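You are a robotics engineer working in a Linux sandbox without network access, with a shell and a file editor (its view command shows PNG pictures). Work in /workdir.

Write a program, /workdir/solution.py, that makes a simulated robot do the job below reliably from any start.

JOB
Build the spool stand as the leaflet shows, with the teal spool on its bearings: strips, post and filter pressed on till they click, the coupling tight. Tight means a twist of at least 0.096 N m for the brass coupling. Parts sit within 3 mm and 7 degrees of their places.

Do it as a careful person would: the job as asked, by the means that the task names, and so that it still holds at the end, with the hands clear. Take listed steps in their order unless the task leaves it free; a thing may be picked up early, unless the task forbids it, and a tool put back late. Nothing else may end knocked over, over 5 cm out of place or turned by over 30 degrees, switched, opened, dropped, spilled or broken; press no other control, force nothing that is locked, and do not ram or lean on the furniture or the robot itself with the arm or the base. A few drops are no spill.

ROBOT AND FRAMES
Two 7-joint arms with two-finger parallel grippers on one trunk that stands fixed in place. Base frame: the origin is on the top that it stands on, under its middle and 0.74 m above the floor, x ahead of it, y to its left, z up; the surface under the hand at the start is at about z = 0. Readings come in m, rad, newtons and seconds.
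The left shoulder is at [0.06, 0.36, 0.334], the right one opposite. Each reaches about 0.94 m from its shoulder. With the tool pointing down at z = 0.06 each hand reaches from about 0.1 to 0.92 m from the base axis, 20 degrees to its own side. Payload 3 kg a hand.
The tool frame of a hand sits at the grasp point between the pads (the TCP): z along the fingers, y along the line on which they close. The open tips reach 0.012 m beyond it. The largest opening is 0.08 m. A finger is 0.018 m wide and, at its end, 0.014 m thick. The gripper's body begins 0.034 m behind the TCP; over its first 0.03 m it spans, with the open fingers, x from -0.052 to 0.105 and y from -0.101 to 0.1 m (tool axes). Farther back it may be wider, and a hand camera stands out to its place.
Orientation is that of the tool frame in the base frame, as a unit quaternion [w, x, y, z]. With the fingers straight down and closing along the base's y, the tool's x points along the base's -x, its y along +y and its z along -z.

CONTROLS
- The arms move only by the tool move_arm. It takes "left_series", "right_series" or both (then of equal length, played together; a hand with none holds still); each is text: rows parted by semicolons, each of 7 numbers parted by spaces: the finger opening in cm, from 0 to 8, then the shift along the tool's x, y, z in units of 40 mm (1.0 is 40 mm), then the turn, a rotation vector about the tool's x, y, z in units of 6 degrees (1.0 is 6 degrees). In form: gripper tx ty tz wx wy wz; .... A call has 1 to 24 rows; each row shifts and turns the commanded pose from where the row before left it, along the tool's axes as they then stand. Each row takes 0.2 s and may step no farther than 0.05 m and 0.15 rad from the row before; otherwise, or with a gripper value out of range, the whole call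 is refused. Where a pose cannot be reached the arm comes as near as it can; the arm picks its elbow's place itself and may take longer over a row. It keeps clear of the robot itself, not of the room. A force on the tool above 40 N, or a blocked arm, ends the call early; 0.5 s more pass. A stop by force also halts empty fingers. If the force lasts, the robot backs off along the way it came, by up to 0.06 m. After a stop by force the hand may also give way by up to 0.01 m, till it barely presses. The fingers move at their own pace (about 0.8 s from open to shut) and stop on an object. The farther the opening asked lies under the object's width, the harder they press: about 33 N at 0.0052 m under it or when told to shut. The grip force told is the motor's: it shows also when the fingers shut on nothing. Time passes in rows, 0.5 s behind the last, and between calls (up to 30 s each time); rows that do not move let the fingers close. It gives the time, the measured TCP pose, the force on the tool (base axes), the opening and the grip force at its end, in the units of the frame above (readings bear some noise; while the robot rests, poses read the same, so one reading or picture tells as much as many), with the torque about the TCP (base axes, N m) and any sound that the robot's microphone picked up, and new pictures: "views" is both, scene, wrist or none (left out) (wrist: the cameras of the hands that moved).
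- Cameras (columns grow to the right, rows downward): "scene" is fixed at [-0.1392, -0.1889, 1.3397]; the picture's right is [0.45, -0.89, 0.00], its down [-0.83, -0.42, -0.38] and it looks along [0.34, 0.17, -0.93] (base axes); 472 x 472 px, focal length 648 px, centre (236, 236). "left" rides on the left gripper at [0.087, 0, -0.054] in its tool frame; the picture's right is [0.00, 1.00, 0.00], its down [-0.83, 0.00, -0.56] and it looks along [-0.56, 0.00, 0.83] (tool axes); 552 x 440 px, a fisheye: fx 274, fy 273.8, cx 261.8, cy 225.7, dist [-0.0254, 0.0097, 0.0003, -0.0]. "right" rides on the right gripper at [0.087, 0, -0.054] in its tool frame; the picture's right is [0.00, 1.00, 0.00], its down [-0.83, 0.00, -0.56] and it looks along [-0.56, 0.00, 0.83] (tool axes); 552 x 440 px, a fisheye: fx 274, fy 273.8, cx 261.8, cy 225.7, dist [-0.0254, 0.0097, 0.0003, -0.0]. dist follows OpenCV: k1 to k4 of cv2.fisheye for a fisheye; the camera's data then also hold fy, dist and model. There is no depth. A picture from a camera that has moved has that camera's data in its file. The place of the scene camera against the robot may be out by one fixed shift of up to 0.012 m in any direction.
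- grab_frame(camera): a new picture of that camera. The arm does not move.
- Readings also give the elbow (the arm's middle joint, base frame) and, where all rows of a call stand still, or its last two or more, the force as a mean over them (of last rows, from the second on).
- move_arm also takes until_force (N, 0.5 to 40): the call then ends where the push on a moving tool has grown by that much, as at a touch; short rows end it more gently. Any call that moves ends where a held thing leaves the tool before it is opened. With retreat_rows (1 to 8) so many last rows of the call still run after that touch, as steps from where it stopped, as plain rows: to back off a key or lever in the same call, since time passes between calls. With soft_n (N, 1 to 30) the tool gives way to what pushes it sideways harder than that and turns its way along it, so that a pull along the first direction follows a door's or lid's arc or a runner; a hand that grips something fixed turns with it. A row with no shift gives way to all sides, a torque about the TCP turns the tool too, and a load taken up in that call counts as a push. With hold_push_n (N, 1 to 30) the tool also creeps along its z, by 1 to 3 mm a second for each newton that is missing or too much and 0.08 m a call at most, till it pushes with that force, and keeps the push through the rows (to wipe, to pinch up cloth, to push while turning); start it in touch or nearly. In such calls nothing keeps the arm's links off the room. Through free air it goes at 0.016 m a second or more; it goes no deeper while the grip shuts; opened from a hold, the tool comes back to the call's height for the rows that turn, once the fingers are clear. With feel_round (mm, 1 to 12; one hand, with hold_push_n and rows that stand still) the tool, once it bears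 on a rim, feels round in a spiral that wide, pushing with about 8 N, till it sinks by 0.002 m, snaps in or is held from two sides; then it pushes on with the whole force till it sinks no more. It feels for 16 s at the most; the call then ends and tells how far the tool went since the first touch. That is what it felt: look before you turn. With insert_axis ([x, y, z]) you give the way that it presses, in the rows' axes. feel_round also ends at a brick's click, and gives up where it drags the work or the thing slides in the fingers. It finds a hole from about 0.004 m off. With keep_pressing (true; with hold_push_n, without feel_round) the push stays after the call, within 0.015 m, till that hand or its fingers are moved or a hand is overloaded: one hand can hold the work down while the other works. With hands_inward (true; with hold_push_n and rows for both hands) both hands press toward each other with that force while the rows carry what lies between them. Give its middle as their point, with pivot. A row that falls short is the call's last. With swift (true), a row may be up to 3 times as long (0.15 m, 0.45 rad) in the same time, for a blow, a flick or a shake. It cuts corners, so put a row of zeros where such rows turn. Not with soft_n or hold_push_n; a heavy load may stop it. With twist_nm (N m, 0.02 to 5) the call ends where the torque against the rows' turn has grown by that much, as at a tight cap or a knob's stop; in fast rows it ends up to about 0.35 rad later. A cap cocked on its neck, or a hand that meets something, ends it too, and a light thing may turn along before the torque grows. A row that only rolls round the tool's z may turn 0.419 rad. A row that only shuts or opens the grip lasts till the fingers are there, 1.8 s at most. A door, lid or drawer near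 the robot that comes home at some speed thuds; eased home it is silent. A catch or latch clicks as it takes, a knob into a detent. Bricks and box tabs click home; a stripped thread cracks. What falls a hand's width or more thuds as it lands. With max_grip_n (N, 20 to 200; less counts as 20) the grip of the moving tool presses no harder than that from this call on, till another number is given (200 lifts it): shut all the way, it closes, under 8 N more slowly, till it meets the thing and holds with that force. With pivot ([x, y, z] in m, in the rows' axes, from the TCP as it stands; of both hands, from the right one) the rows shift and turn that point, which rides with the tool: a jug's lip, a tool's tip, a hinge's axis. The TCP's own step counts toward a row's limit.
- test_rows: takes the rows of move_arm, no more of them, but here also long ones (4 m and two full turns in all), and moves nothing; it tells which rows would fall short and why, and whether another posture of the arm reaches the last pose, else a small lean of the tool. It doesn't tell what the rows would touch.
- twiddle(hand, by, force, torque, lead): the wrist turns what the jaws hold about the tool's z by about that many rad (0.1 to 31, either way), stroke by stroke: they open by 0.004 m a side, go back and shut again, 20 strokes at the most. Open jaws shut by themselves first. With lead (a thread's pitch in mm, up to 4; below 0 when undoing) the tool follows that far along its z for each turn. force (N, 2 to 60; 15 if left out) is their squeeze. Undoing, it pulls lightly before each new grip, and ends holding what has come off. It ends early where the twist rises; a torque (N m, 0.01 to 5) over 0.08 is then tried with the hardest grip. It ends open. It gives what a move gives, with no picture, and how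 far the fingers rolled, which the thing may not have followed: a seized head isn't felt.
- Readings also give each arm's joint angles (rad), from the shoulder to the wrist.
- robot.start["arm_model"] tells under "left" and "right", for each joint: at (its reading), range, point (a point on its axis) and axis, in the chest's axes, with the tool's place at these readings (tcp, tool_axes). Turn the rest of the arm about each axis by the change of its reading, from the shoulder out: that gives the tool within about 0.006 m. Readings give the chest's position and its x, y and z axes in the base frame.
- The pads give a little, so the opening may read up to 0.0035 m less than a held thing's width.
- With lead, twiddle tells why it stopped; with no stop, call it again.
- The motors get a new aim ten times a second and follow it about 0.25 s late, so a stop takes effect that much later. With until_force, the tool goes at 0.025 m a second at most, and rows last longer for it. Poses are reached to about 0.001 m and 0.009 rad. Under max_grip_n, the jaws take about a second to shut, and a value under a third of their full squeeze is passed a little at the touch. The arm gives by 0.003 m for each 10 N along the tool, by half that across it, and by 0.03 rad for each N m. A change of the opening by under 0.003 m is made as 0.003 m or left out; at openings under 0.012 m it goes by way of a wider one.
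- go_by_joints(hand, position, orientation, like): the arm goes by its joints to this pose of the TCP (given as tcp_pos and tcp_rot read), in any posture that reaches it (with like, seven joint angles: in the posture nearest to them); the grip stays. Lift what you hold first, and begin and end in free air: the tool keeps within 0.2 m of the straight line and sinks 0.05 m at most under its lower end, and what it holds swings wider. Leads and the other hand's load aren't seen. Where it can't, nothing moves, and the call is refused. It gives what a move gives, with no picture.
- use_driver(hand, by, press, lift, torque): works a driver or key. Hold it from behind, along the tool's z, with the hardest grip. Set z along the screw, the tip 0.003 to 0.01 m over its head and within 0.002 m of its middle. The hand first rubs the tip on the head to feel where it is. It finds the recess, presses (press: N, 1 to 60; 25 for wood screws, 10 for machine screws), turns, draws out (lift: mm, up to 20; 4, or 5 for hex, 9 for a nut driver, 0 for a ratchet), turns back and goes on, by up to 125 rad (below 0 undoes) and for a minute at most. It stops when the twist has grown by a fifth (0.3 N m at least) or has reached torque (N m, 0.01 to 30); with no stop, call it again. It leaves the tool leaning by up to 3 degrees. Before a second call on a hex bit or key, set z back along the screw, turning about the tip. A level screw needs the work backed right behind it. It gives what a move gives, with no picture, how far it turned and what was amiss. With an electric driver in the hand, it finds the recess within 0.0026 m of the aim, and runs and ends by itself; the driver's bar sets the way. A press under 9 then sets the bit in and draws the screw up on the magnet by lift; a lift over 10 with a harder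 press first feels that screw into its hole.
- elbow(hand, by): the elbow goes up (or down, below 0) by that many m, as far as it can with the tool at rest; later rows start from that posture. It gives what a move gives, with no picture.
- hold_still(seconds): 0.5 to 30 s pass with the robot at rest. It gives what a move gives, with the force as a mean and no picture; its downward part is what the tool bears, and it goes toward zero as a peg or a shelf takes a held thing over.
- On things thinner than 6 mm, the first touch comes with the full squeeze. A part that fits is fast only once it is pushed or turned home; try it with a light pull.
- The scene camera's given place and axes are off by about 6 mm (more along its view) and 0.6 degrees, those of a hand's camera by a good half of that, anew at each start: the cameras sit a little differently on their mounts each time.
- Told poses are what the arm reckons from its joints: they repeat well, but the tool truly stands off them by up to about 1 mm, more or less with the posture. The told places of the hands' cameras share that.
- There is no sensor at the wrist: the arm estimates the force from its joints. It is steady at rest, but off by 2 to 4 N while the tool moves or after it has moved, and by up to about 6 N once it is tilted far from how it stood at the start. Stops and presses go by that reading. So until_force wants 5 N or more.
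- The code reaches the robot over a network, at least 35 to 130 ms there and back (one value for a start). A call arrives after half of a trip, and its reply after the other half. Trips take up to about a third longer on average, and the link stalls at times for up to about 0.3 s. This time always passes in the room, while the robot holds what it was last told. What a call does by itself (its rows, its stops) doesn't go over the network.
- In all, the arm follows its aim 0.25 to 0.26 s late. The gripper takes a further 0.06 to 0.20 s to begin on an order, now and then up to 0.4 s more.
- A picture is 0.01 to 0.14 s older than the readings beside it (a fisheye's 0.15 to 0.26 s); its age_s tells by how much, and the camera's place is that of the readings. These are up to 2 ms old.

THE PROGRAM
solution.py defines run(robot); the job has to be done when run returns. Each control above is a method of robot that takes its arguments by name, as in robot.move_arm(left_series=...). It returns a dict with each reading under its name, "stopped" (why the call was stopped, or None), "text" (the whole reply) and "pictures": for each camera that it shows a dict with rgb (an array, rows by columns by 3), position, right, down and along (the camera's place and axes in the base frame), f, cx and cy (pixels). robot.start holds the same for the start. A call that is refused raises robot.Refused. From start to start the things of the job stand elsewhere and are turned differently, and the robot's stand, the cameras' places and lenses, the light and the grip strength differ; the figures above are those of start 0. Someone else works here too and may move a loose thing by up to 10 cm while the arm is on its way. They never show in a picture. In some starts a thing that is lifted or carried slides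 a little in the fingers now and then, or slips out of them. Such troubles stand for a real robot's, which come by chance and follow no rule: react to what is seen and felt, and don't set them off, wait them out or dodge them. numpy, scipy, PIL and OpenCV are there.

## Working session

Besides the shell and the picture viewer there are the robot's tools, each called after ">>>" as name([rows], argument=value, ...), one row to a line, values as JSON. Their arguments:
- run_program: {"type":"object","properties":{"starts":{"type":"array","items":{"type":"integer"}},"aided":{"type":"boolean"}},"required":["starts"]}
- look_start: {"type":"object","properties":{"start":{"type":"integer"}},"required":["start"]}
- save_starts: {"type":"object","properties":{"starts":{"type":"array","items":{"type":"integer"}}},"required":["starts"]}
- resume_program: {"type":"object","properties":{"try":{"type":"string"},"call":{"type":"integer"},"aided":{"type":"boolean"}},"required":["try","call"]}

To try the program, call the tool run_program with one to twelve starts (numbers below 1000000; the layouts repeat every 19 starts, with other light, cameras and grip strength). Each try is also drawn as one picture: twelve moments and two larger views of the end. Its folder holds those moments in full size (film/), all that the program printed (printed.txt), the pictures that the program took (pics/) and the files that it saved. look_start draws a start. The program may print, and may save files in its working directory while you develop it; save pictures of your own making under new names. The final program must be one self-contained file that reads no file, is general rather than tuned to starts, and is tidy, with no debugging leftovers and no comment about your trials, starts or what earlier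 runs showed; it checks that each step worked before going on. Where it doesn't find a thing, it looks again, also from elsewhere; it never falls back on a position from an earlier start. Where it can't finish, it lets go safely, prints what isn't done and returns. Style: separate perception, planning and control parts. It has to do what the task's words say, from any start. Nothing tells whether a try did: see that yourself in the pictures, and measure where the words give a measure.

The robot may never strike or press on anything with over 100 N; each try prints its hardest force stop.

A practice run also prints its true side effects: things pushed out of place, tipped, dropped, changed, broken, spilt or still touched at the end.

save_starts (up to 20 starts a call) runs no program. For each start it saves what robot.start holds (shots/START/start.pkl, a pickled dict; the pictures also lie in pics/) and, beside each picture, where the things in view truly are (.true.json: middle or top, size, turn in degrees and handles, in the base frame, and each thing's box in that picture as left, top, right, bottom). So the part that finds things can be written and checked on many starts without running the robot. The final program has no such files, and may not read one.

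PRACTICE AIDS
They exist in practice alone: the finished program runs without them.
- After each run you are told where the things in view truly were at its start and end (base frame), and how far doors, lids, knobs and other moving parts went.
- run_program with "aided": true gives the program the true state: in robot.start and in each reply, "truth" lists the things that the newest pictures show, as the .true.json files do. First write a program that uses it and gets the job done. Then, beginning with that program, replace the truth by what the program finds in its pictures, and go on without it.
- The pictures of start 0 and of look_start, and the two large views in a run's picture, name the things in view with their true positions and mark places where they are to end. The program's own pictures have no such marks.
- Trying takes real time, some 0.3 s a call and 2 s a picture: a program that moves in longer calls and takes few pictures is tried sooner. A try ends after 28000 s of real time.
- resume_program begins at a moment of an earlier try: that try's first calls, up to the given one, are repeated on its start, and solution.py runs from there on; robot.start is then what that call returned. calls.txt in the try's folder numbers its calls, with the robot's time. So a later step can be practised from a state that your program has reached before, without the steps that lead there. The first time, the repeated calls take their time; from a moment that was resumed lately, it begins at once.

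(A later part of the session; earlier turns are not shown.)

```bash
cd /workdir && cat dev/src/15_shapes.py dev/src/16_kit.py dev/src/25_find.py; cat dev/harness.py
```

```text
# For each colour, the weights of red, green and blue whose sum is high on it and low on its surroundings.
KEYS = {"blue": (-0.6, -0.4, 1), "yellow": (0.5, 0.5, -1), "pink": (1, -0.8, -0.2), "brass": (0.8, 0.2, -1),
        "red": (1, -0.6, -0.4), "teal": (-1, 0.6, 0.4), "white": (0.4, 0.35, 0.25), "black": (-0.4, -0.35, -0.25)}
COLOURS = list(KEYS)


def ring(radius, x=0.0, y=0.0, corners=28):
    angles = np.arange(corners) * 2 * np.pi / corners
    return np.c_[x + radius * np.cos(angles), y + radius * np.sin(angles)]


def oblong(x0, x1, y0, y1, radius=0.0):
    """A rectangle with round corners, anticlockwise."""
    angles = np.linspace(0, np.pi / 2, 7 if radius else 1)
    centres = [(x1 - radius, y1 - radius), (x0 + radius, y1 - radius), (x0 + radius, y0 + radius), (x1 - radius, y0 + radius)]
    return np.array([(x + radius * np.cos(a + k * np.pi / 2), y + radius * np.sin(a + k * np.pi / 2))
                     for k, (x, y) in enumerate(centres) for a in angles])


def layers(*pairs):
    """The corners of outlines at their heights: outline, z, outline, z, ..."""
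    return np.vstack([np.c_[outline, np.full(len(outline), z)] for outline, z in zip(pairs[::2], pairs[1::2])])


def prism(outline, z0, z1):
    return layers(outline, z0, outline, z1)


class Shape:
    """A thing as convex pieces, with points on its edges for the camera and boxes for the planner."""

    def __init__(self, pieces, boxes, marks=(), spacing=2.5):
        """pieces: (corners, colour or None); marks: (outline with its colour to the left, its z, how it is turned, colour); in mm."""
        self.boxes = boxes
        self.planes, self.piece_colours, samples = [], [], []
        for corners, colour in pieces:
            hull = ConvexHull(corners)
            self.planes.append(np.unique(hull.equations.round(5), axis=0) * (1, 1, 1, MM))
            self.piece_colours.append(COLOURS.index(colour) if colour else -1)
            for face, slot in itertools.product(range(len(hull.simplices)) if colour else (), range(3)):
                other = hull.neighbors[face, slot]
                one, two = hull.equations[[face, other], :3]
                if face < other and one @ two < 0.9999:
                    a, b = corners[np.delete(hull.simplices[face], slot)]
                    samples += [(*p, *unit(b - a), *one, *two, COLOURS.index(colour), 0) for p in self.along(a, b, spacing)]
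        for outline, z, attitude, colour in marks:
            corners, facing = apply(attitude, layers(outline, z)), attitude[:3, 2]
            for a, b in zip(corners, np.roll(corners, -1, 0)):
                outward = np.cross(unit(b - a), facing)
                samples += [(*p, *unit(b - a), *facing, *outward, COLOURS.index(colour), 1) for p in self.along(a, b, spacing)]
        samples = np.array(samples)
        self.points, self.tangents = samples[:, :3] * MM, samples[:, 3:6]
        self.faces, self.others = samples[:, 6:9], samples[:, 9:12]
        self.colours, self.is_mark = samples[:, 12].astype(int), samples[:, 13] > 0
        self.corners = np.vstack([corners for corners, _ in pieces]) * MM
        self.middle = (self.corners.min(0) + self.corners.max(0)) / 2
        self.radius = np.linalg.norm(self.corners - self.middle, axis=1).max()

    @staticmethod
    def along(a, b, spacing):
        count = max(1, int(np.linalg.norm(b - a) / spacing))
        return a + (np.arange(count)[:, None] + 0.5) / count * (b - a)

    def edges_seen_from(self, eye):
        """The points on the outline and on the marks that face the eye, with their outward directions."""
        rays = unit(eye - self.points)
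        one, two = (rays * self.faces).sum(1), (rays * self.others).sum(1)
        flattest = np.where(self.colours == COLOURS.index("red"), 0.3, 0.12)     # a bearing's seal is sunk
        index = np.nonzero(np.where(self.is_mark, one > flattest, one * two < 0))[0]
        across = unit(np.cross(self.tangents[index], rays[index]))
        side = self.others[index] + self.faces[index] * ~self.is_mark[index, None]
        return index, across * np.sign((across * side).sum(1))[:, None]

    def hits(self, eye, points):
        """Where the ray from the eye through each point enters each piece (1 at the point, infinite for a miss)."""
        out = np.full((len(points), len(self.planes)), np.inf)
        rays = points - eye
        near = np.linalg.norm(np.cross(unit(rays), self.middle - eye), axis=1) < self.radius
        for index, planes in enumerate(self.planes if near.any() else ()):
            slopes = rays[near] @ planes[:, :3].T + 1e-15
            at = -(planes[:, :3] @ eye + planes[:, 3]) / slopes
            enter, leave = np.where(slopes < 0, at, -np.inf).max(1), np.where(slopes > 0, at, np.inf).min(1)
            out[near, index] = np.where((enter < leave) & (enter > 0), enter, np.inf)
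        return out


# The kit, in millimetres. The base's origin is under its middle, with y towards its nose. A frame's origin is on
# its back between the pins, with y towards its top edge; a strip's is on its face with the holes. The other parts
# have z along their axis, from the end that goes on first.
BASE_TOP, SLOT_X, SLOT_Y, SOCKET_Y = 14.0, 16.5, -26.0, 76.0
PIN_X, PIN_TOP, PIN_HEIGHT, PLATE, RIB_TOP = 45.2, 23.8, 38.3, 8.0, 18.0
POST_TOP = 67.8
UPRIGHT, UPSIDE_DOWN, ON_SIDE, ON_OTHER_SIDE = np.eye(4), turn(x=np.pi), turn(x=np.pi / 2), turn(y=np.pi / 2)

BASE_OUTLINE = np.array([(42, -96), (50, -88), (50, 44), (24, 96), (-24, 96), (-50, 44), (-50, -88), (-42, -96)], float)
BASE_HOLES = [oblong(x - 4.4, x + 4.4, SLOT_Y - 30.4, SLOT_Y + 30.4) for x in (SLOT_X, -SLOT_X)]
BASE_HOLES.append(oblong(-13.4, 13.4, SOCKET_Y - 10.4, SOCKET_Y + 10.4))
BASE = Shape([(prism(BASE_OUTLINE, 0, BASE_TOP), None)], Boxes.spans((-50, 50, -96, 62, 0, 14), (-38, 38, 62, 96, 0, 14)),
             [(outline, BASE_TOP, UPRIGHT, "white") for outline in [BASE_OUTLINE] + [hole[::-1] for hole in BASE_HOLES]], 3.0)

FRAME = Shape([(prism(oblong(-59, 59, -23.5, 13.5, 11.5), 0, PLATE), "blue"), (prism(oblong(-30, 30, -35, -20), 0, PLATE), "blue"),
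               (prism(oblong(-14.4, 14.4, -13.5, -5.9), 4, RIB_TOP), "blue")]
              + [(layers(ring(3.8, x), 4, ring(3.8, x), 22.2, ring(3.1, x), PIN_TOP), "blue") for x in (PIN_X, -PIN_X)]
              + [(prism(ring(5.3, x), 4, 9.5), "blue") for x in (PIN_X, -PIN_X)],
              Boxes.spans((-59, 59, -23.5, 13.5, 0, 8), (-30, 30, -35, -23, 0, 8), (-14, 14, -13.5, -5.5, 8, 18),
                          (41.5, 49.5, -4, 4, 8, 24), (-49.5, -41.5, -4, 4, 8, 24)))

STRIP = Shape([(prism(np.vstack([ring(14, 45), ring(14, -45)]), 0, 9), "yellow")], Boxes.spans((-59, 59, -14, 14, 0, 9)))

SEAL = [(outline, 3.5, face, "red") for outline in (ring(8.7), ring(5.9, corners=20)[::-1]) for face in (UPRIGHT, UPSIDE_DOWN)]
BEARING = Shape([(prism(ring(11), -3.5, 3.5), None)], Boxes.spans((-11, 11, -11, 11, -3.5, 3.5)), SEAL)

POST = Shape([(prism(oblong(-13, 13, -10, 10), 0, POST_TOP), "blue"), (layers(ring(4), 60, ring(4), 75.5, ring(3), 77), "blue")],
             Boxes.spans((-13, 13, -10, 10, 0, POST_TOP), (-4, 4, -4, 4, POST_TOP, 77)),
             [(oblong(-7, 7, 30.6, 59.5)[::-1], 10, turn(z=yaw) @ ON_SIDE, "blue") for yaw in (0, np.pi)], 2.0)

COUPLING = Shape([(prism(ring(9 / np.cos(np.pi / 6), corners=6), 0, 12), "brass"), (prism(ring(7.5), 6, 16), "brass"),
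                  (prism(ring(4), 10, 23), "black")], Boxes.spans((-10.4, 10.4, -9, 9, 0, 16), (-4, 4, -4, 4, 16, 23)), spacing=1.2)

FILTER = Shape([(layers(ring(11), 0, ring(11), 22, ring(5), 28), "pink")], Boxes.spans((-11, 11, -11, 11, 0, 28)),
               [(ring(4.8, corners=20)[::-1], 0, UPSIDE_DOWN, "pink")], 1.8)

SPOOL = Shape([(prism(ring(80, corners=72), z, z + 3), "black") for z in (-28, 25)] + [(prism(ring(62, corners=48), -25, 25), "teal")],
              Boxes([turn(z=k * np.pi / 6) for k in range(6)], [(0.08, 0.0215, 0.028)] * 6), spacing=6.0)

LEAFLET_SLOPE = np.arcsin(265 / 297)
LEAFLET = Shape([(prism(oblong(-210, 210, 0, 297), -1, 0), None)], Boxes.spans((-210, 210, 0, 297, -200, 2)),
                [(oblong(-210, 210, 0, 297), 0, UPRIGHT, "white")], 8.0)


class Kind:
    """A sort of part: how many the kit has, its shape and colour, and the ways in which it can lie (the usual one first)."""

    def __init__(self, name, count, shape, colour, *attitudes):
        self.name, self.count, self.shape, self.colour = name, count, shape, colour
        self.rests = [self.resting(attitude) for attitude in attitudes]

    def resting(self, attitude):
        """The pose in which it lies so on the table, with its middle over the origin."""
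        corners = apply(attitude, self.shape.corners)
        low, high = corners.min(0), corners.max(0)
        return shift(*-(low + high)[:2] / 2, -low[2]) @ attitude


KINDS = {kind.name: kind for kind in (
    Kind("base", 1, BASE, "white", UPRIGHT),
    Kind("frame", 2, FRAME, "blue", UPRIGHT),
    Kind("bearing", 4, BEARING, "red", UPRIGHT),
    Kind("strip", 2, STRIP, "yellow", UPRIGHT),
    Kind("post", 1, POST, "blue", ON_SIDE),
    Kind("coupling", 1, COUPLING, "brass", ON_SIDE),
    Kind("filter", 1, FILTER, "pink", ON_SIDE),
    Kind("spool", 1, SPOOL, "teal", ON_SIDE))}
KINDS["bearing"].rests.insert(0, shift(z=0.0145))
KINDS["spool"].rests = [shift(z=0.004) @ KINDS["spool"].rests[0]]


# ======================================================================================
# Perception: finding things
# ======================================================================================

LYING = (6, 6, 0.5, 0.1, 0.1, 8)                # the spread of a thing on the table
RESTING = (0.7, 0.7, 0.4, 0.05, 0.05, 0.4)      # of one that has just been seen from nearly the same place
NUDGED = (15, 15, 0.5, 0.1, 0.1, 10)            # and of one that has been pushed


def blobs(view, kind, rest):
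    """Patches of the kind's colour and size: for each, its points on the level of the part's upper half."""
    corners = apply(rest, kind.shape.corners)
    size = np.ptp(corners, axis=0)
    height = corners[:, 2].min() + 0.7 * size[2]
    for mask in view.masks(kind.colour):
        count, labels, stats, _ = cv2.connectedComponentsWithStats(cv2.morphologyEx(mask.astype(np.uint8), cv2.MORPH_CLOSE, np.ones((3, 3))))
        for label in np.nonzero(stats[1:, cv2.CC_STAT_AREA] >= 20)[0] + 1:
            x, y, width, depth, area = stats[label]
            pixels = np.argwhere(labels[y:y + depth, x:x + width] == label)[::1 + area // 600, ::-1] + (x, y)
            points = view.on_level(pixels, height)
            if np.linalg.norm(points.mean(0)[:2] - view.camera[:2, 3]) > 1.3 * (view.camera[2, 3] - height):
                continue
            _, sides, _ = cv2.minAreaRect(points[:, :2].astype(np.float32))
            slack = 0.6 * size[2] + 6 * MM
            if all(0.55 * wanted < seen < 1.15 * wanted + slack for seen, wanted in zip(sorted(sides), sorted(size[:2]))):
                yield points


def covered(view, body, points):
    """The share of the points that lie, as the camera sees them, on the body."""
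    local = inverse(body.pose(view.tools))
    return np.isfinite(body.shape.hits(apply(local, view.camera[:3, 3]), apply(local, points)).min(1)).mean()


def poses_on_blob(kind, rest, points):
    """First guesses of how a part lies whose patch has these points."""
    centre, sides, angle = cv2.minAreaRect(points[:, :2].astype(np.float32))
    size = np.ptp(apply(rest, kind.shape.corners), axis=0)[:2]
    yaw = angle * DEG + (np.argmax(sides) - np.argmax(size)) * np.pi / 2
    turns = 2 if size.max() > 1.8 * size.min() and kind.name != "spool" else 1 if np.ptp(size) < 0.1 * MM else 8
    return [shift(*centre) @ turn(z=yaw + k * 2 * np.pi / turns) @ rest for k in range(turns)]


def find(kind, views, others=(), rests=None):
    """The parts of this kind that lie in view, as (score, body), the likeliest first."""
    steady = [view.steadied() for view in views]
    found = []
    for rest in rests or kind.rests[:1]:
        patches = [(view, points) for view in steady for points in blobs(view, kind, rest)]
        tried = []
        for view, points in sorted(patches, key=lambda p: np.linalg.norm(p[1].mean(0) - p[0].camera[:3, 3])):
            if sum(np.linalg.norm(points.mean(0) - middle) < 0.6 * kind.shape.radius for middle in tried) >= 2:
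                continue
            tried.append(points.mean(0))
            span = kind.shape.radius / np.linalg.norm(points.mean(0) - view.camera[:3, 3]) * view.focal[0]
            trials = []
            for pose in poses_on_blob(kind, rest, points):
                body = Body(kind.shape, pose, (10, 10, 0.5, 0.1, 0.1, 20))
                edges = fit([view], [body], others, np.clip(span * np.array([0.3, 0.2, 0.1, 0.03]), 2, 16))
                trials.append((agreement(edges, body) + covered(view, body, points), body))
            trials = [body for score, body in sorted(trials, key=lambda trial: -trial[0]) if score > 1.3]
            other_way_round = [body for body in trials if apart(body.pose(), trials[0].pose())[1] > 2.6]
            for body in trials[:1] + other_way_round[:1]:
                edges = fit([view.steadied(3, 0.4) for view in views], [body], others, (4, 2.5, 2))
                found.append((agreement(edges, body) + covered(view, body, points) / 2 - 0.5, body))
    best = []
    for score, body in sorted(found, key=lambda item: -item[0]):
        if all(np.linalg.norm(body.middle() - other.middle()) > 0.02 + 0.15 * kind.shape.radius for _, other in best):
            best.append((score, body.doubt(*LYING)))
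    return best


def turn_round(views, body, others):
    """Turns a lying body end for end if the views bear that out much better; tells whether they do."""
    views, middle = [view.steadied() for view in views], body.middle()
    twin = Body(body.shape, shift(*middle) @ turn(z=np.pi) @ shift(*-middle) @ body.pose(), NUDGED)
    edges = fit(views, [twin], [other for other in others if other is not body], (36, 24, 16, 10, 6, 3, 2))
    better = agreement(edges, twin) > agreement(fit(views, [body], others, (2,)), body) + 0.12
    if better:
        body.place = twin.doubt(*LYING).place
    return better


def label_side(views, spool):
    """Whether the spool's label is on the face towards which its axis points (1) or on the other (-1)."""
    best, side = 0, 1
    for view, face in itertools.product(views, (1, -1)):
        points = apply(spool.pose(), layers(ring(36), 28 * face, ring(44), 28 * face, ring(52), 28 * face) * MM)
        facing = face * unit(view.camera[:3, 3] - spool.middle()) @ spool.pose()[:3, 2] * view.shows(points).mean() ** 4
        if facing > best:
            bright = view.sample(view.brightness, view.project(points)[None]) > 0.6
            best, side = facing, face if bright.mean() > 0.06 else -face
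    return side


def find_table_edges(views):
    """The y of the table's left edge and the x of its far edge, from the orange band; None where it is not seen."""
    points = []
    for view in views:
        mask = view.masks("orange")[0].astype(np.uint8)
        thin = mask & ~cv2.dilate(cv2.morphologyEx(mask, cv2.MORPH_OPEN, np.ones((9, 9))), np.ones((5, 5)))
        points.append(view.on_level(np.argwhere(thin)[:, ::-1], 0)[:, :2])
    points = np.vstack(points)
    edges = []
    for axis, least in ((1, 0.42), (0, 0.6)):
        kept = points[(points[:, axis] > least) & (np.abs(points) < 1.3).all(1)]
        places = np.arange(least, 1.3, 0.004)
        lengths = [len(np.unique((kept[np.abs(kept[:, axis] - place) < 0.008, 1 - axis] / 0.01).round())) for place in places]
        near = kept[np.abs(kept[:, axis] - places[np.argmax(lengths)]) < 0.012, axis]
        edges.append(np.median(near) if max(lengths) >= 12 else None)
    return edges


def find_leaflet(views, far_edge, beside):
    """The leaning leaflet that stands before the far edge, within 0.25 m of that y; as (score, body)."""
    attitude = turn(z=-np.pi / 2) @ turn(x=LEAFLET_SLOPE)
    places = np.array([(x, y, 0) for x in far_edge - np.arange(0.17, 0.28, 0.006) for y in beside + np.arange(-0.25, 0.25, 0.008)])
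    low = LEAFLET.points[:, 1] < 0.15
    points = apply(attitude, LEAFLET.points[low]) + places[:, None]
    outward = 0.008 * LEAFLET.others[low] @ attitude[:3, :3].T
    scores = np.zeros(len(places))
    for view in views:
        inner, outer = (view.sample(view.key("white") + 2 * view.key("brass"), view.project(points + s * outward)) for s in (-1, 1))
        scores += (np.clip(inner - outer, -0.2, 0.4) * view.shows(points.reshape(-1, 3)).reshape(inner.shape)).sum(1)
    body = Body(LEAFLET, shift(*places[np.argmax(scores)]) @ attitude, (10, 10, 0.5, 0.1, 0.1, 4))
    return agreement(fit([view.steadied(2, 0.3) for view in views], [body], (), (10, 6, 4, 2)), body), body


# ---- dev harness ----
import pickle, time, os, traceback
np.set_printoptions(precision=3, suppress=True, linewidth=170)
_log = None
CALLS = [0]; TROUBLES = [0]; MAX_TROUBLES = 3
def log(*a):
    global _log
    if _log is None: _log = open('log.txt', 'w')
    print(f"[{CALLS[0]}]", *a, file=_log, flush=True)
exec(open('/workdir/dev/dbg.py').read())
_call = Link.call
def _logged(self, name, **kw):
    try:
        r = _call(self, name, **kw)
    except Trouble as t:
        log('REFUSED', name, t, {k: np.round(v, 3) if isinstance(v, list) else v for k, v in kw.items()}, [np.round(self.readings[s + '_joint angles'], 2) for s in SIDES]); raise
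    CALLS[0] += 1
    if name not in ('grab_frame', 'hold_still'):
        sd = kw.get('hand') or ('left' if 'left_series' in kw else 'right')
        extra = [l for l in r['text'].split('\n') if l and not l.startswith(('left_', 'right_', 'clock', 'chest', 'truth', 'head', 'stopped')) and 'joints allow' not in l]
        opts = {k: v for k, v in kw.items() if k not in ('left_series', 'right_series', 'position', 'orientation', 'like', 'hand')}
        miss = np.abs(np.array(r[sd + '_joint angles']) - kw['like']).max() if 'like' in kw else 0
        log(f"  t={r['clock']:.1f}", name[:4], sd[0], np.round(np.array(r[sd + '_tcp_pos']) / MM, 1), 'F', np.round(r[sd + '_wrist_force'], 1), f"w{r[sd + '_gripper_width'] / MM:.1f} g{r[sd + '_grasp_force']:.0f}", opts or '', f"miss{miss:.2f}" if miss > 0.1 else '', r['stopped'] or '', *extra)
    return r
Link.call = _logged
_look = Crew.look
def _looked(self, *sides, **kw):
    V = _look(self, *sides, **kw)
    for v in V:
        v.tag = f"{CALLS[0]:04d}_{v.side}"
    return V
Crew.look = _looked
_View = View.__init__
def _vinit(self, picture, *a):
    _View(self, picture, *a); self.picture = picture
View.__init__ = _vinit
def dump_views(name, V, crew):
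    pickle.dump(dict(S=[dict(pic=v.picture, side=v.side, tools={s: t.prior for s, t in v.tools.items()}, openings=v.openings) for v in V], state=state_of(crew)), open(name + '.pkl', 'wb'))
def save_im(name, im): cv2.imwrite(name + '.png', np.ascontiguousarray(im[..., ::-1]))
def state_of(crew):
    c = crew.cell
    return dict(le=c.left_edge, fe=c.far_edge, fx=(c.fixtures.poses, c.fixtures.halves), calls=CALLS[0], fitted={k: c.parts.index(p) for k, p in c.fitted.items()}, stands=(c.stands.poses, c.stands.halves), hints=c.hints, workplace=c.workplace, done=c.done, troubles=crew.troubles, ways={s: a.way_out for s, a in crew.arms.items()},
                origins=[p.origin and (p.origin[0].side, all_grasps(p).index(p.origin[0].grasp), p.origin[1]) for p in c.parts],
                priors=[p.place.prior for p in c.parts], grasps=[p.grasp and all_grasps(p).index(p.grasp) for p in c.parts], rng=pickle.dumps(crew.rng),
                parts=[(p.kind.name, c.parts.index(p.carrier) if isinstance(p.carrier, Body) else p.carrier, p.place.pose, p.place.spread) for p in c.parts],
                lenses={s: (l.pose, l.spread) for s, l in crew.lenses.items()}, arms={s: (a.aim, a.grip) for s, a in crew.arms.items()},
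                readings={k: v for k, v in crew.link.readings.items() if k not in ('pictures', 'truth')})
def checkpoint(crew, name):
    pickle.dump(state_of(crew), open(f'ck_{name}.pkl', 'wb')); log('CHECKPOINT', name)
def restored(robot, path):
    d = pickle.load(open(path, 'rb'))
    robot_start = dict(d['readings']); robot_start.update(robot.start)
    class R:
        start = robot_start
        def __getattr__(self, k): return getattr(robot, k)
    crew = Crew(R()); restore_state(crew, d); CALLS[0] = d['calls']
    for s, (aim, grip) in d['arms'].items(): crew.arms[s].aim, crew.arms[s].grip = aim, grip
    return crew
def guarded(body):
    def run(robot):
        box = {}
        try:
            body(robot, box)
        except Exception as e:
            log(traceback.format_exc()); print('failed:', e)
            if 'crew' in box: checkpoint(box['crew'], 'fail')
    return run
_fit = fit
SAVE_FITS = [True]
def fit(views, bodies, others=(), reaches=(9, 5, 2.5, 2)):
    edges = _fit(views, bodies, others, reaches)
    import inspect
    who = [f.function for f in inspect.stack()[1:4]]
    if SAVE_FITS[0] and 'find' not in who and 'find_leaflet' not in who and 0 < len(views) <= 4 and 'revise' not in who and all(hasattr(v, 'tag') for v in views):
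        os.makedirs('fits', exist_ok=True)
        for v in views:
            try: save_im('fits/' + v.tag, draw(v, edges, 560))
            except Exception as e: log('draw', e)
        pickle.dump(dict(S=[dict(pic=v.picture, side=v.side, tools={s: t.prior for s, t in v.tools.items()}, openings=v.openings) for v in views], state=state_of(CREW[0]), truth=CREW[0].link.readings.get('truth')), open('fits/' + views[-1].tag + '.pkl', 'wb'))
        log('   fit', *[f"{getattr(b, 'name', '?')[:2]} {agreement(edges, b):.2f} n{sum(len(e.index) for e in edges if e.body is b)} {np.round(b.place.offset() / np.repeat([MM, DEG], 3), 1) if b.name != 'bearing' or b.carrier in SIDES or len(bodies) == 1 else ''}" for b in bodies if hasattr(b, 'name')], *[s[0] + str(np.round(t.offset()[:3] / MM, 1)) for s, t in views[-1].tools.items() if t.spread.max() > 1e-6 and len(views) > 1])
    return edges
CREW = [None]
_Crew = Crew.__init__
def _cinit(self, robot):
    _Crew(self, robot); CREW[0] = self
Crew.__init__ = _cinit

NAMES = dict(base='stand base', frame='side frame', bearing='ball bearing', strip='cover strip', post='guide post', coupling='brass coupling', filter='dust filter', spool='teal')
_sight = Crew.sight
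def _sighted(self, sides, parts, trusted):
    V = _sight(self, sides, parts, trusted); T = self.link.readings.get('truth'); out = []
    for p in parts if T else ():
        m = p.middle(V[0].tools); c = [np.array(t['centre']) for t in T if NAMES[p.name] in t['name']]
        if c: out.append(f"{p.name}{np.round((m - min(c, key=lambda x: np.linalg.norm(x - m))) / MM, 1)}")
    if out: log('   err', *out)
    return V
Crew.sight = _sighted
def traced(name):
    f = globals()[name]
    def g(*a, **k):
        log('>>', name, *[getattr(x, 'step', None) or getattr(x, 'name', None) or (x if isinstance(x, (tuple, str)) else '') or (f"{x.side} tilt{x.grasp.tilt} c{x.cost:.1f}" if isinstance(x, Pick) else f"tilt{x.tilt} {np.round(x.pose[:3, 3] / MM)}" if isinstance(x, Grasp) else '') for x in a[1:]])
        if name == 'back_off' and TROUBLES[0] >= MAX_TROUBLES and len(CREW[0].cell.done) < 12: raise SystemError('early stop')
        if name in ('do_step', 'place_base', 'back_off'): checkpoint(CREW[0], f'{CALLS[0]:04d}')
        try: return f(*a, **k)
        except Trouble as t:
            if not getattr(t, 'told', 0): t.told = 1; TROUBLES[0] += 1; log('TROUBLE', t, '@', '<'.join(f'{x.name}:{x.lineno}' for x in traceback.extract_tb(t.__traceback__)[::-1] if x.name not in ('g', '_logged', '_sighted')))
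            raise
    globals()[name] = g
for _n in 'do_step place_base back_off review pick_up lay slide hand_over put_back take_stock look_at'.split(): traced(_n)
_revise = revise
def revise(cell, views):
    if views: dump_views('rev_' + views[-1].tag, views, CREW[0])
    b = cell.base.pose(); _revise(cell, views); log('   revise base', pp(inverse(b) @ cell.base.pose()))
_bring = Job.bring
def _brought(self):
    checkpoint(self.crew, f'{CALLS[0]:04d}'); log('>> bring', self.seat.step, self.arm.side, f'tilt{self.fitting.hold.tilt} c{self.fitting.cost:.1f}'); _bring(self)
Job.bring = _brought
_lose = Cell.lose
def _lost(self, part, near): log('LOSE', part.name, np.round(near, 3)); _lose(self, part, near)
Cell.lose = _lost
_enter = Cell.enter
def _entered(self, kind, pose): log('enter', kind.name, pp(pose)); return _enter(self, kind, pose)
Cell.enter = _entered
_run = run
def run(robot):
    import glob
    global Crew, take_stock
    t0 = time.time()
    if robot.start['clock'] > 0:
        me = os.getcwd().rsplit('_start', 1)[1]
        for f in sorted(glob.glob(f'/workdir/runs/*_start{me}/ck_[0-9]*.pkl'), reverse=True):
            r = pickle.load(open(f, 'rb'))['readings']
            if -0.3 < robot.start['clock'] - r['clock'] < 31 and max(np.abs(np.subtract(r[s + '_tcp_pos'], robot.start[s + '_tcp_pos'])).max() for s in SIDES) < 2e-3: break
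        else: return print('no checkpoint', robot.start['clock'])
        crew = restored(robot, f); log('from', f); crew.was_troubled = crew.troubles and 'back_off' in open(os.path.dirname(f) + '/log.txt').read().split('CHECKPOINT ' + f[-8:-4])[0][-200:]
        Crew = lambda robot: crew
        def take_stock(crew):
            if crew.was_troubled or any(a.way_out for a in crew.arms.values()): persist(crew, recover)
    try: _run(robot)
    except Exception as e:
        log(traceback.format_exc()); print('crashed:', repr(e))
    checkpoint(CREW[0], f'{CALLS[0]:04d}'); log('END', len(CREW[0].cell.done), f'{time.time() - t0:.0f}s'); print('done', len(CREW[0].cell.done), 'calls', CALLS[0])
```

```bash
cd /workdir && cat dev/mock.py; cat dev/load.py; cat dev/par.sh dev/brief.sh dev/last.sh
```

```text
exec(open('/workdir/dev/load.py').read())
import types,traceback
S=dict(calls=0,zmax=0,gap=9,notes=[],step=None,width=0.0266,strokes=0)
def put(arm,q):
    T=arm.kinematics.tool(q); r=arm.link.readings; s=arm.side; old=np.array(r[s+'_tcp_pos'])
    r[s+'_joint angles']=q; r[s+'_tcp_pos']=T[:3,3]; r[s+'_tcp_rot']=np.roll(Rotation.from_matrix(T[:3,:3]).as_quat(),1)
    S['zmax']=max(S['zmax'],T[2,3])
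    if CREW.cell.held_by(s):
        S['carry']+=np.linalg.norm(T[:3,3]-old); S['zload']=max(S['zload'],T[2,3]); A=CREW.cell.open_air
        if CREW.cell.held_by(s).name!='spool': S['stray']=max(S['stray'],(A[0]-T[:3,3]).max(),(T[:3,3]-A[1]).max())
    o=CREW.arms[OTHER[s]]; a,b=(x.kinematics.balls(x.kinematics.frames(x.joints))[0] for x in (arm,o))
    g=(np.linalg.norm(a[:,None]-b,axis=-1)-LINK_BALLS[:,4:]-LINK_BALLS[:,4]).min()
    if g<S['gap']: S['gap']=g; S['where']=S['step']
def play(self,poses,grips=None,**o):
    S['calls']+=1
    Q=self.kinematics.follow(self.joints,poses,0 if grips else 0.03)
    if Q is None and os.environ.get('V'):
        q=self.joints
        for k,p in enumerate(poses):
            n=self.kinematics.follow(q,[p],0.03)
            if n is None: sys.stdout.write(f"OOR {S['step']} {self.side} {k}/{len(poses)} q0 {self.joints.round(2)} q {q.round(2)} slack {self.kinematics.slack(q):.2f} {p[:3,3].round(3)}\n"); break
            q=n[0]
    if Q is None: raise Trouble('mock: out of reach '+'<'.join(f.name for f in traceback.extract_stack()[-3:-7:-1]))
    for q in Q: put(self,q)
    self.aim=poses[-1]
    if grips:
        self.grip=grips[-1]; self.link.readings[self.side+'_gripper_width']=self.grip or S['width']; S['width']=0.0266; self.link.clicks+=1
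    self.link.clicks+=o.get('until_force',0)>20
    return dict(stopped=None)
def swing(self,path):
    for p in path:
        S['calls']+=int(np.ceil(np.abs((p-self.joints)/[0.7,0.6,0.9,0.7,1.2,1.0,1.8]).max()))
        for q in np.linspace(self.joints,p,12): put(self,q)
    self.aim=self.pose
def twiddle(self,a,t,p):
    self.play(between(self.aim,self.aim@turn(z=a),1,.12)); S['strokes']+=1; return S['strokes']>2
Arm.play,Arm.swing,Arm.twiddle=play,swing,twiddle
def sight(self,sides,parts,trusted): S['calls']+=1+len(sides); return [types.SimpleNamespace(tools=self.tools(trusted))]
Crew.sight=sight; Crew.look=lambda self,*s,**k:[]
Job.verify=lambda *a:None; revise=turn_round=lambda *a:None
_grip=grip
def grip(arm,part,g): S['width']=g.width; _grip(arm,part,g)
_watch=Job.bring
def watch(self):
    _watch(self)
    if len(self.cameras)<2: S['notes'].append('nowatch '+self.seat.name[:2])
Job.bring=watch
_slide=slide
def slide(crew,part,pick,goal): S['notes'].append(f"slide-{part.name}{'' if pick.grasp.width else '-press%.0f'%(pick.grasp.pose[1,3]/MM)}"); _slide(crew,part,pick,goal)
_do=do_step
def do_step(crew,step): S['step']=step; _do(crew,step)
import os
if os.environ.get('V'):
    def tr(cls,name):
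        f=getattr(cls,name) if cls else globals()[name]
        def g(*a,**k):
            t=time.time(); r=f(*a,**k)
            if not r:
                st=[x.name for x in traceback.extract_stack()[:-1] if x.name not in('g','<genexpr>','first_of','<module>')]
                ex=''
                if name=='plan_path':
                    cl,p,q=a[:3]; K=cl.kinematics; ex=f"{'LR'[int(K.shoulder[1]<0)]}{'*'*(len(cl.hand)>10)} {K.tool(p)[:3,3].round(2)}->{K.tool(q)[:3,3].round(2)} {(cl.of(np.array([p,q]))/MM).round().clip(-99,99).astype(int).tolist()} dq{(q-p).round(1)}"
                    S['n']=S.get('n',0)+1; pickle.dump((cl,p,q),open(f"/workdir/tmp/pp_{i}_{S['n']}.pkl",'wb')); ex=f"#{S['n']} "+ex
                sys.stdout.write(f"{S['step']} {name} <{'<'.join(st[:-4:-1])} {ex} {time.time()-t:.1f}s\n")
            return r
        setattr(cls,name,g) if cls else globals().__setitem__(name,g)
    tr(None,'plan_path'); tr(Route,'retired'); tr(Route,'to'); tr(None,'plan_watch'); tr(None,'plan_standby')
for a in sys.argv[1:]:
    i,_,seed=a.partition('.'); i=int(i)
    S.update(carry=0,zload=0,stray=0,calls=0,zmax=0,gap=9,notes=[],step=None,strokes=0); t=time.time()
    crew=CREW=Crew(types.SimpleNamespace(start=start(i))); crew.cell=cell_of(i); crew.rng=np.random.default_rng(int(seed or 0))
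    if seed:
        for _ in range(200):
            p=crew.cell.base if int(seed)%2 else crew.rng.choice(crew.cell.lying()); keep=p.place.pose; an=crew.rng.uniform(0,7)
            T=shift(*crew.rng.uniform(.05,.1)*np.array([np.cos(an),np.sin(an)]))@keep
            if p.shape.boxes.moved(T).gaps(crew.cell.obstacles([p],Boxes())).min()>.008: p.place.pose=T; break
    print=lambda *a:S['notes'].append(f"{S['step']} "+' '.join(map(str,a))+('@'+'<'.join([f.name for f in traceback.extract_tb(sys.exc_info()[2])][-2:-4:-1]) if 'free way' in str(a) else ''))
    try:
        while len(crew.cell.done)<len(STEPS): persist(crew,do_next_step)
    except Trouble as e: print('GIVEUP',e); pickle.dump((crew.cell,{s:(a.joints,a.opening) for s,a in crew.arms.items()},S['step']),open(f'/workdir/tmp/gu_{a}.pkl','wb'))
    except Exception: print(traceback.format_exc()[-420:])
    del print
    S['notes']=list(dict.fromkeys(S['notes'])); print(a,'done',len(crew.cell.done),'calls',S['calls'],f"z {S['zmax']:.2f}/{S['zload']:.2f} carry {S['carry']:.1f} stray {S['stray']:.2f} gap {S['gap']/MM:.0f}@{S.get('where')} {time.time()-t:.0f}s",*S['notes'],sep=' ',flush=True)
import glob,pickle,json,time,sys
sys.path.insert(0,'/workdir/dev')
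for _f in sorted(glob.glob('/workdir/dev/src/*.py')): exec(compile(open(_f).read(),_f,'exec'))
np.set_printoptions(precision=3,suppress=True,linewidth=170)
from vis import wr,grid,gain
def start(i): return pickle.load(open(f'/workdir/shots/{i}/start.pkl','rb'))
def truth(i):
    out=[]
    for c in ('scene','left','right'):
        for t in json.load(open(f'/workdir/shots/{i}/pics/000_{c}.true.json'))['things']:
            if not any(o['name']==t['name'] and o['centre']==t['centre'] for o in out): out.append(t)
    return out
exec(open('/workdir/dev/dbg.py').read())
def offline(path):
    d=pickle.load(open(path,'rb'))
    class R: start=d['readings']
    crew=Crew(R()); restore_state(crew,d)
    for s,(aim,grip) in d['arms'].items(): crew.arms[s].aim,crew.arms[s].grip=aim,grip
    return crew
#!/bin/bash
# par.sh script args.. : runs the script on the args in two halves
export OMP_NUM_THREADS=1 OPENBLAS_NUM_THREADS=1; s=$1; shift
printf '%s\n' "$@" | xargs -P2 -n1 python3 $s 2>&1
#!/bin/bash
# brief.sh start.. : the main events of the newest run of each start
for s in "$@"; do d=$(ls -d /workdir/runs/*_start$s | tail -1); echo "== $d"
grep -E 'TROUBLE|LOSE|REFUSED|END|Error|thud|crack|>> (lay|slide|put_back)|NOTE' $d/log.txt | sed 's/  */ /g' | cut -c1-230; done
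#!/bin/bash
# last.sh start [from call] [to call] [width] : log of the newest run of that start
d=$(ls -d /workdir/runs/*_start$1 | tail -1); echo $d
awk -v n=${2:-0} -v m=${3:-99999} '/^\[[0-9]+\]/{c=substr($1,2)+0} c>=n && c<=m' $d/log.txt | grep -v '^ *[~^]*$' | sed "s#stopped in row \([0-9]*\) ([a-z]* hand): the force on the tool changed by as much as was asked; the commanded pose now lies on the row.s line, as far along as the tool got#STOP\1#g; s/  */ /g; s/\[ /[/g; s/ \]/]/g" | cut -c1-${4:-200}
```

```bash
cd /workdir && sed -n 1,265p dev/src/20_fit.py
```

```text
# ======================================================================================
# Perception: fitting shapes to pictures
# ======================================================================================

MIN_CONTRAST = 0.06     # the least step of a key that counts as an edge, in units of the table's brightness
BRIGHTNESS_KEYS = [COLOURS.index("white"), COLOURS.index("black")]
# For each colour: its hue, how far the hue may differ, and the least saturation.
HUES = {"blue": (-134, 16, 0.33), "yellow": (46, 10, 0.42), "pink": (-9, 12, 0.35), "brass": (41, 13, 0.33),
        "red": (4, 16, 0.14), "teal": (175, 16, 0.3), "orange": (30, 10, 0.3)}


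class Guess:
    """A pose that a fit may shift, and turn about its pivot; the spread (mm and degrees, in its carrier's axes) tells how readily."""

    def __init__(self, pose, spread, pivot=(0, 0, 0)):
        self.pose, self.prior, self.pivot = pose, pose, pivot
        self.spread = np.maximum(np.repeat(spread, 6 // len(spread)) * np.repeat([MM, DEG], 3), 1e-7)

    def offset(self):
        return np.r_[apply(self.pose - self.prior, self.pivot), rotvec(self.pose[:3, :3] @ self.prior[:3, :3].T)]

    def change(self, step):
        pivot = apply(self.pose, self.pivot)
        self.pose = shift(*pivot + step[:3]) @ turn(*step[3:]) @ shift(*-pivot) @ self.pose


def chained(chain):
    """The poses in the base frame of guesses that each ride on the one before."""
    return list(itertools.accumulate((guess.pose for guess in chain), np.matmul))


class Body:
    """A thing with its place: on the table (no carrier), on another body, or in the hand of that side."""

    def __init__(self, shape, pose, spread=(0, 0), carrier=None):
        self.shape, self.carrier, self.place = shape, carrier, Guess(pose, spread)

    def chain(self, tools):
        if isinstance(self.carrier, Body):
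            return self.carrier.chain(tools) + [self.place]
        return ([tools[self.carrier]] if self.carrier else []) + [self.place]

    def belongs_to(self, other):
        """Whether this is the other body or rides on it."""
        return self is other or isinstance(self.carrier, Body) and self.carrier.belongs_to(other)

    def pose(self, tools=None):
        return chained(self.chain(tools))[-1]

    def middle(self, tools=None):
        return apply(self.pose(tools), self.shape.middle)

    def doubt(self, *spread):
        """Frees the place for the next fit."""
        self.place = Guess(self.place.pose, spread)
        return self


class View:
    """A picture of a hand's camera, with the places of both hands at that moment."""

    def __init__(self, picture, side, lens, tools, openings):
        self.side, self.lens, self.tools, self.openings = side, lens, tools, openings
        self.centre = np.array([picture["cx"], picture["cy"]])
        self.focal = np.array([picture["f"], picture["fy"]])
        self.distortion = np.r_[picture["dist"][::-1], 1]
        self.image = self.balanced(picture["rgb"])
        self.size = np.array(self.image.shape[1::-1])
        self.keyed = {}
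        red, green, blue = cv2.GaussianBlur(self.image, (0, 0), 0.8).transpose(2, 0, 1)
        top, least = np.max([red, green, blue], 0), np.min([red, green, blue], 0)
        self.hue = np.degrees(np.arctan2(np.sqrt(3) * (green - blue), 2 * red - green - blue))
        self.saturation, self.brightness = (top - least) / (top + 0.15), (red + green + blue) / 3

    @staticmethod
    def balanced(rgb):
        """The picture scaled so that its commonest grey, the table's, is one in each colour."""
        image = np.asarray(rgb, np.float32)
        sample = cv2.blur(image, (5, 5))[20:340:6, 70:-70:6].reshape(-1, 3) + 1
        tint = sample / sample.mean(1, keepdims=True)
        grey = np.ones(3)
        for width in (0.3, 0.15, 0.08):
            grey = np.median(tint[np.argsort(np.abs(tint - grey).max(1))[:int(len(tint) * (0.3 + width))]], 0)
        return image / (grey * np.median(sample.mean(1))).astype(np.float32)

    def steadied(self, *spread):
        """A copy whose fits leave this view alone; the spread tells how far its own camera may give."""
        twin = copy.copy(self)
        twin.tools = {side: Guess(tool.pose, (0, 0)) for side, tool in self.tools.items()}
        twin.lens = Guess(self.lens.pose, spread or (0, 0))
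        return twin

    def key(self, colour):
        if colour not in self.keyed:
            self.keyed[colour] = self.image @ np.array(KEYS[colour], np.float32)
        return self.keyed[colour]

    def masks(self, colour):
        """The pixels of that colour, by one or more thresholds."""
        if colour == "white":
            return [(self.brightness > level) & (self.saturation < 0.3) for level in (1.15, 1.35, 1.6)]
        hue, width, saturation = HUES[colour]
        return [(np.abs((self.hue - hue + 180) % 360 - 180) < width) & (self.saturation > saturation)]

    @property
    def chain(self):
        return [self.tools[self.side], self.lens]

    @property
    def camera(self):
        return self.tools[self.side].pose @ self.lens.pose

    def project(self, points):
        local = apply(inverse(self.camera), points)
        radius = np.hypot(local[..., 0], local[..., 1]) + 1e-12
        angle = np.arctan2(radius, local[..., 2])
        bent = angle * np.polyval(self.distortion, np.minimum(angle, 1.5) ** 2)
        return self.centre + self.focal * local[..., :2] * (bent / radius)[..., None]

    def on_level(self, pixels, height):
        """Where the rays through the pixels meet the level plane at that height."""
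        flat = (pixels - self.centre) / self.focal
        bent = angle = np.linalg.norm(flat, axis=-1, keepdims=True)
        for _ in range(3):
            angle = bent / np.polyval(self.distortion, angle ** 2)
        rays = np.concatenate([unit(flat) * np.sin(angle), np.cos(angle)], -1) @ self.camera[:3, :3].T
        eye = self.camera[:3, 3]
        return eye + rays * (height - eye[2]) / np.minimum(rays[..., 2:], -1e-3)

    def shows(self, points):
        """Which points lie in the picture and are not hidden by a hand."""
        pixels = self.project(points)
        inside = ((pixels > 4) & (pixels < self.size - 5)).all(1) & (np.linalg.norm(pixels - self.centre, axis=1) < 268)
        for side, tool in self.tools.items():
            boxes = finger_shadows(self.openings[side]) + (GRIPPER.grown(1.5 * MM) if side == self.side else PALM + WRIST)
            inside[inside] = ~boxes.moved(tool.pose).hide(self.camera[:3, 3], points[inside])
        return inside

    def sample(self, image, pixels):
        pixels = pixels.astype(np.float32)
        return cv2.remap(image, pixels[..., 0], pixels[..., 1], cv2.INTER_CUBIC, borderMode=cv2.BORDER_REPLICATE)


class Edges:
    """The edge points of one body that should show in one view, and where the picture has them."""

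    def __init__(self, view, body, scene, reach):
        """scene: all bodies that may hide it or stand behind it; reach: how far to search, in pixels."""
        self.view, self.body = view, body
        shape, pose, eye = body.shape, body.pose(view.tools), view.camera[:3, 3]
        index, outward = shape.edges_seen_from(apply(inverse(pose), eye))
        points, outward = apply(pose, shape.points[index]), outward @ pose[:3, :3].T
        pixel = np.linalg.norm(points - eye, axis=1, keepdims=True) / view.focal[0]
        beside = points + outward * pixel * 2.5
        keep = view.shows(points - outward * pixel * 1.5)
        keep[keep] = view.shows(beside[keep])
        for other in scene if keep.any() else ():
            kept = index[keep]
            local = inverse(other.pose(view.tools))
            own_eye = apply(local, eye)
            behind = other.shape.hits(own_eye, apply(local, beside[keep]))
            if other is body:
                alike = ~shape.is_mark[kept, None] & (np.array(shape.piece_colours) >= 0)
                spoilt = other.shape.hits(own_eye, shape.points[kept]).min(1) < 0.995
            else:
                spoilt = np.minimum(behind + 0.08, other.shape.hits(own_eye, apply(local, (2 * points - beside)[keep]))).min(1) < 1
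                alike = (other.shape.piece_colours == shape.colours[kept, None]) | np.isin(shape.colours[kept, None], BRIGHTNESS_KEYS)
            keep[keep] = ~(spoilt | (alike & np.isfinite(behind)).any(1))
        self.index, points, outward = index[keep], points[keep], outward[keep]
        if not keep.any():
            return
        pixels = view.project(points)
        along = unit(view.project(points + 1e-4 * shape.tangents[self.index] @ pose[:3, :3].T) - pixels)
        normals = along[:, ::-1] * (1, -1)
        self.normals = normals * np.sign((normals * (view.project(points + 1e-4 * outward) - pixels)).sum(1))[:, None]
        offsets, self.contrast = self.search(pixels, along, reach)
        self.found = pixels + self.normals * offsets[:, None]

    def search(self, pixels, along, reach):
        """Along each normal, the place where the colour's key falls most steeply, and by how much it falls."""
        steps = np.arange(-reach - 3, reach + 3.01, 0.5)
        profiles = np.zeros((len(pixels), len(steps)))
        colours = self.body.shape.colours[self.index]
        for colour in np.unique(colours):
            rows = colours == colour
            lines = pixels[rows, None] + self.normals[rows, None] * steps[:, None]
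            image = self.view.key(COLOURS[colour])
            profiles[rows] = np.mean([self.view.sample(image, lines + s * along[rows, None]) for s in (-1, 0, 1)], 0)
        slopes = -ndimage.gaussian_filter1d(profiles, 1.6, axis=1, order=1, mode="nearest") * 6
        peaks = (slopes >= np.roll(slopes, 1, 1)) & (slopes > np.roll(slopes, -1, 1)) & (np.abs(steps) <= reach + 0.5)
        best = np.argmax(peaks * slopes * np.exp(-0.7 * (steps / reach) ** 2), 1).clip(1, len(steps) - 2)
        rows = np.arange(len(best))
        before, at, after = (slopes[rows, best + k] for k in (-1, 0, 1))
        offsets = steps[best] + 0.25 * np.clip((after - before) / (2 * at - before - after + 1e-9), -1, 1)
        return offsets, at * peaks[rows, best]

    def points(self):
        return apply(self.body.pose(self.view.tools), self.body.shape.points[self.index])

    def errors(self):
        return ((self.found - self.view.project(self.points())) * self.normals).sum(1)

    def agreeing(self):
        return (np.abs(self.errors()) < 1.0) & (self.contrast > MIN_CONTRAST)

    def slopes(self):
        """For each guess on which the points' places in the picture hang, how they follow it along their normals."""
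        points = self.points()
        moved = self.view.project(points[:, None] + 1e-5 * np.eye(3)) - self.view.project(points)[:, None]
        gradient = (moved * self.normals[:, None]).sum(2) / 1e-5
        for chain, sign in ((self.body.chain(self.view.tools), 1), (self.view.chain, -1)):
            for guess, pose in zip(chain, chained(chain)):
                axes = pose[:3, :3] @ guess.pose[:3, :3].T
                yield guess, sign * np.hstack([gradient @ axes, np.cross(points - apply(pose, guess.pivot), gradient) @ axes])


def fit(views, bodies, others=(), reaches=(9, 5, 2.5, 2)):
    """Adjusts the bodies, the hands and the lenses till the edges match; gives the edges of the last round."""
    scene = list(bodies) + [body for body in others if body not in bodies]
    for reach in reaches:
        edges = [Edges(view, body, scene, reach) for view in views for body in bodies]
        edges = [e for e in edges if len(e.index)]
        guesses = list({id(g): g for e in edges for g in e.body.chain(e.view.tools) + e.view.chain}.values())
        columns = {id(guess): slice(6 * k, 6 * k + 6) for k, guess in enumerate(guesses)}
        for scale in np.array([0.5, 0.3, 0.2]) * reach if edges else ():
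            spread = np.concatenate([guess.spread for guess in guesses])
            normal, pull = np.eye(len(spread)), -np.concatenate([guess.offset() for guess in guesses]) / spread
            for e in edges:
                errors, jacobian = e.errors(), np.zeros((len(e.index), len(spread)))
                for guess, slopes in e.slopes():
                    jacobian[:, columns[id(guess)]] += slopes * guess.spread
                weights = np.clip(e.contrast / (3 * MIN_CONTRAST) - 0.25, 0, 1) / (1 + (errors / scale) ** 2) ** 2
                weights = weights / max(0.8, 0.4 * reach) ** 2
                normal += jacobian.T @ (jacobian * weights[:, None])
                pull += jacobian.T @ (weights * errors)
            change = np.linalg.solve(normal, pull) * spread
            for guess in guesses:
                guess.change(change[columns[id(guess)]])
    return edges


def agreement(edges, body, least=12):
    """The share of the edge points of the body and its riders that the pictures bear out."""
    marks = np.concatenate([e.agreeing() for e in edges if e.body.belongs_to(body)] + [np.zeros(0)])
    return marks.sum() / max(len(marks), least)


def in_sight(edges, body, least=16):
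    return sum(len(e.index) for e in edges if e.body.belongs_to(body)) >= least


def track(views, bodies, others, spreads):
    """Like fit; but a body of the spreads that is not borne out is sought farther off, within its spread."""
    edges = fit(views, bodies, others)
    for body, spread in spreads.items():
        before, place, group = agreement(edges, body), body.place, [one for one in bodies if one.belongs_to(body)]
        if before < 0.7:
            body.place = Guess(place.prior, spread)
            fit([view.steadied() for view in views], group, others, (36, 24, 16, 10, 6, 3))
            if agreement(fit([view.steadied(0.7, 0.1) for view in views], group, others, (3, 2)), body) < before + 0.05:
                body.place = place
            edges = fit(views, bodies, others)
    return edges
```

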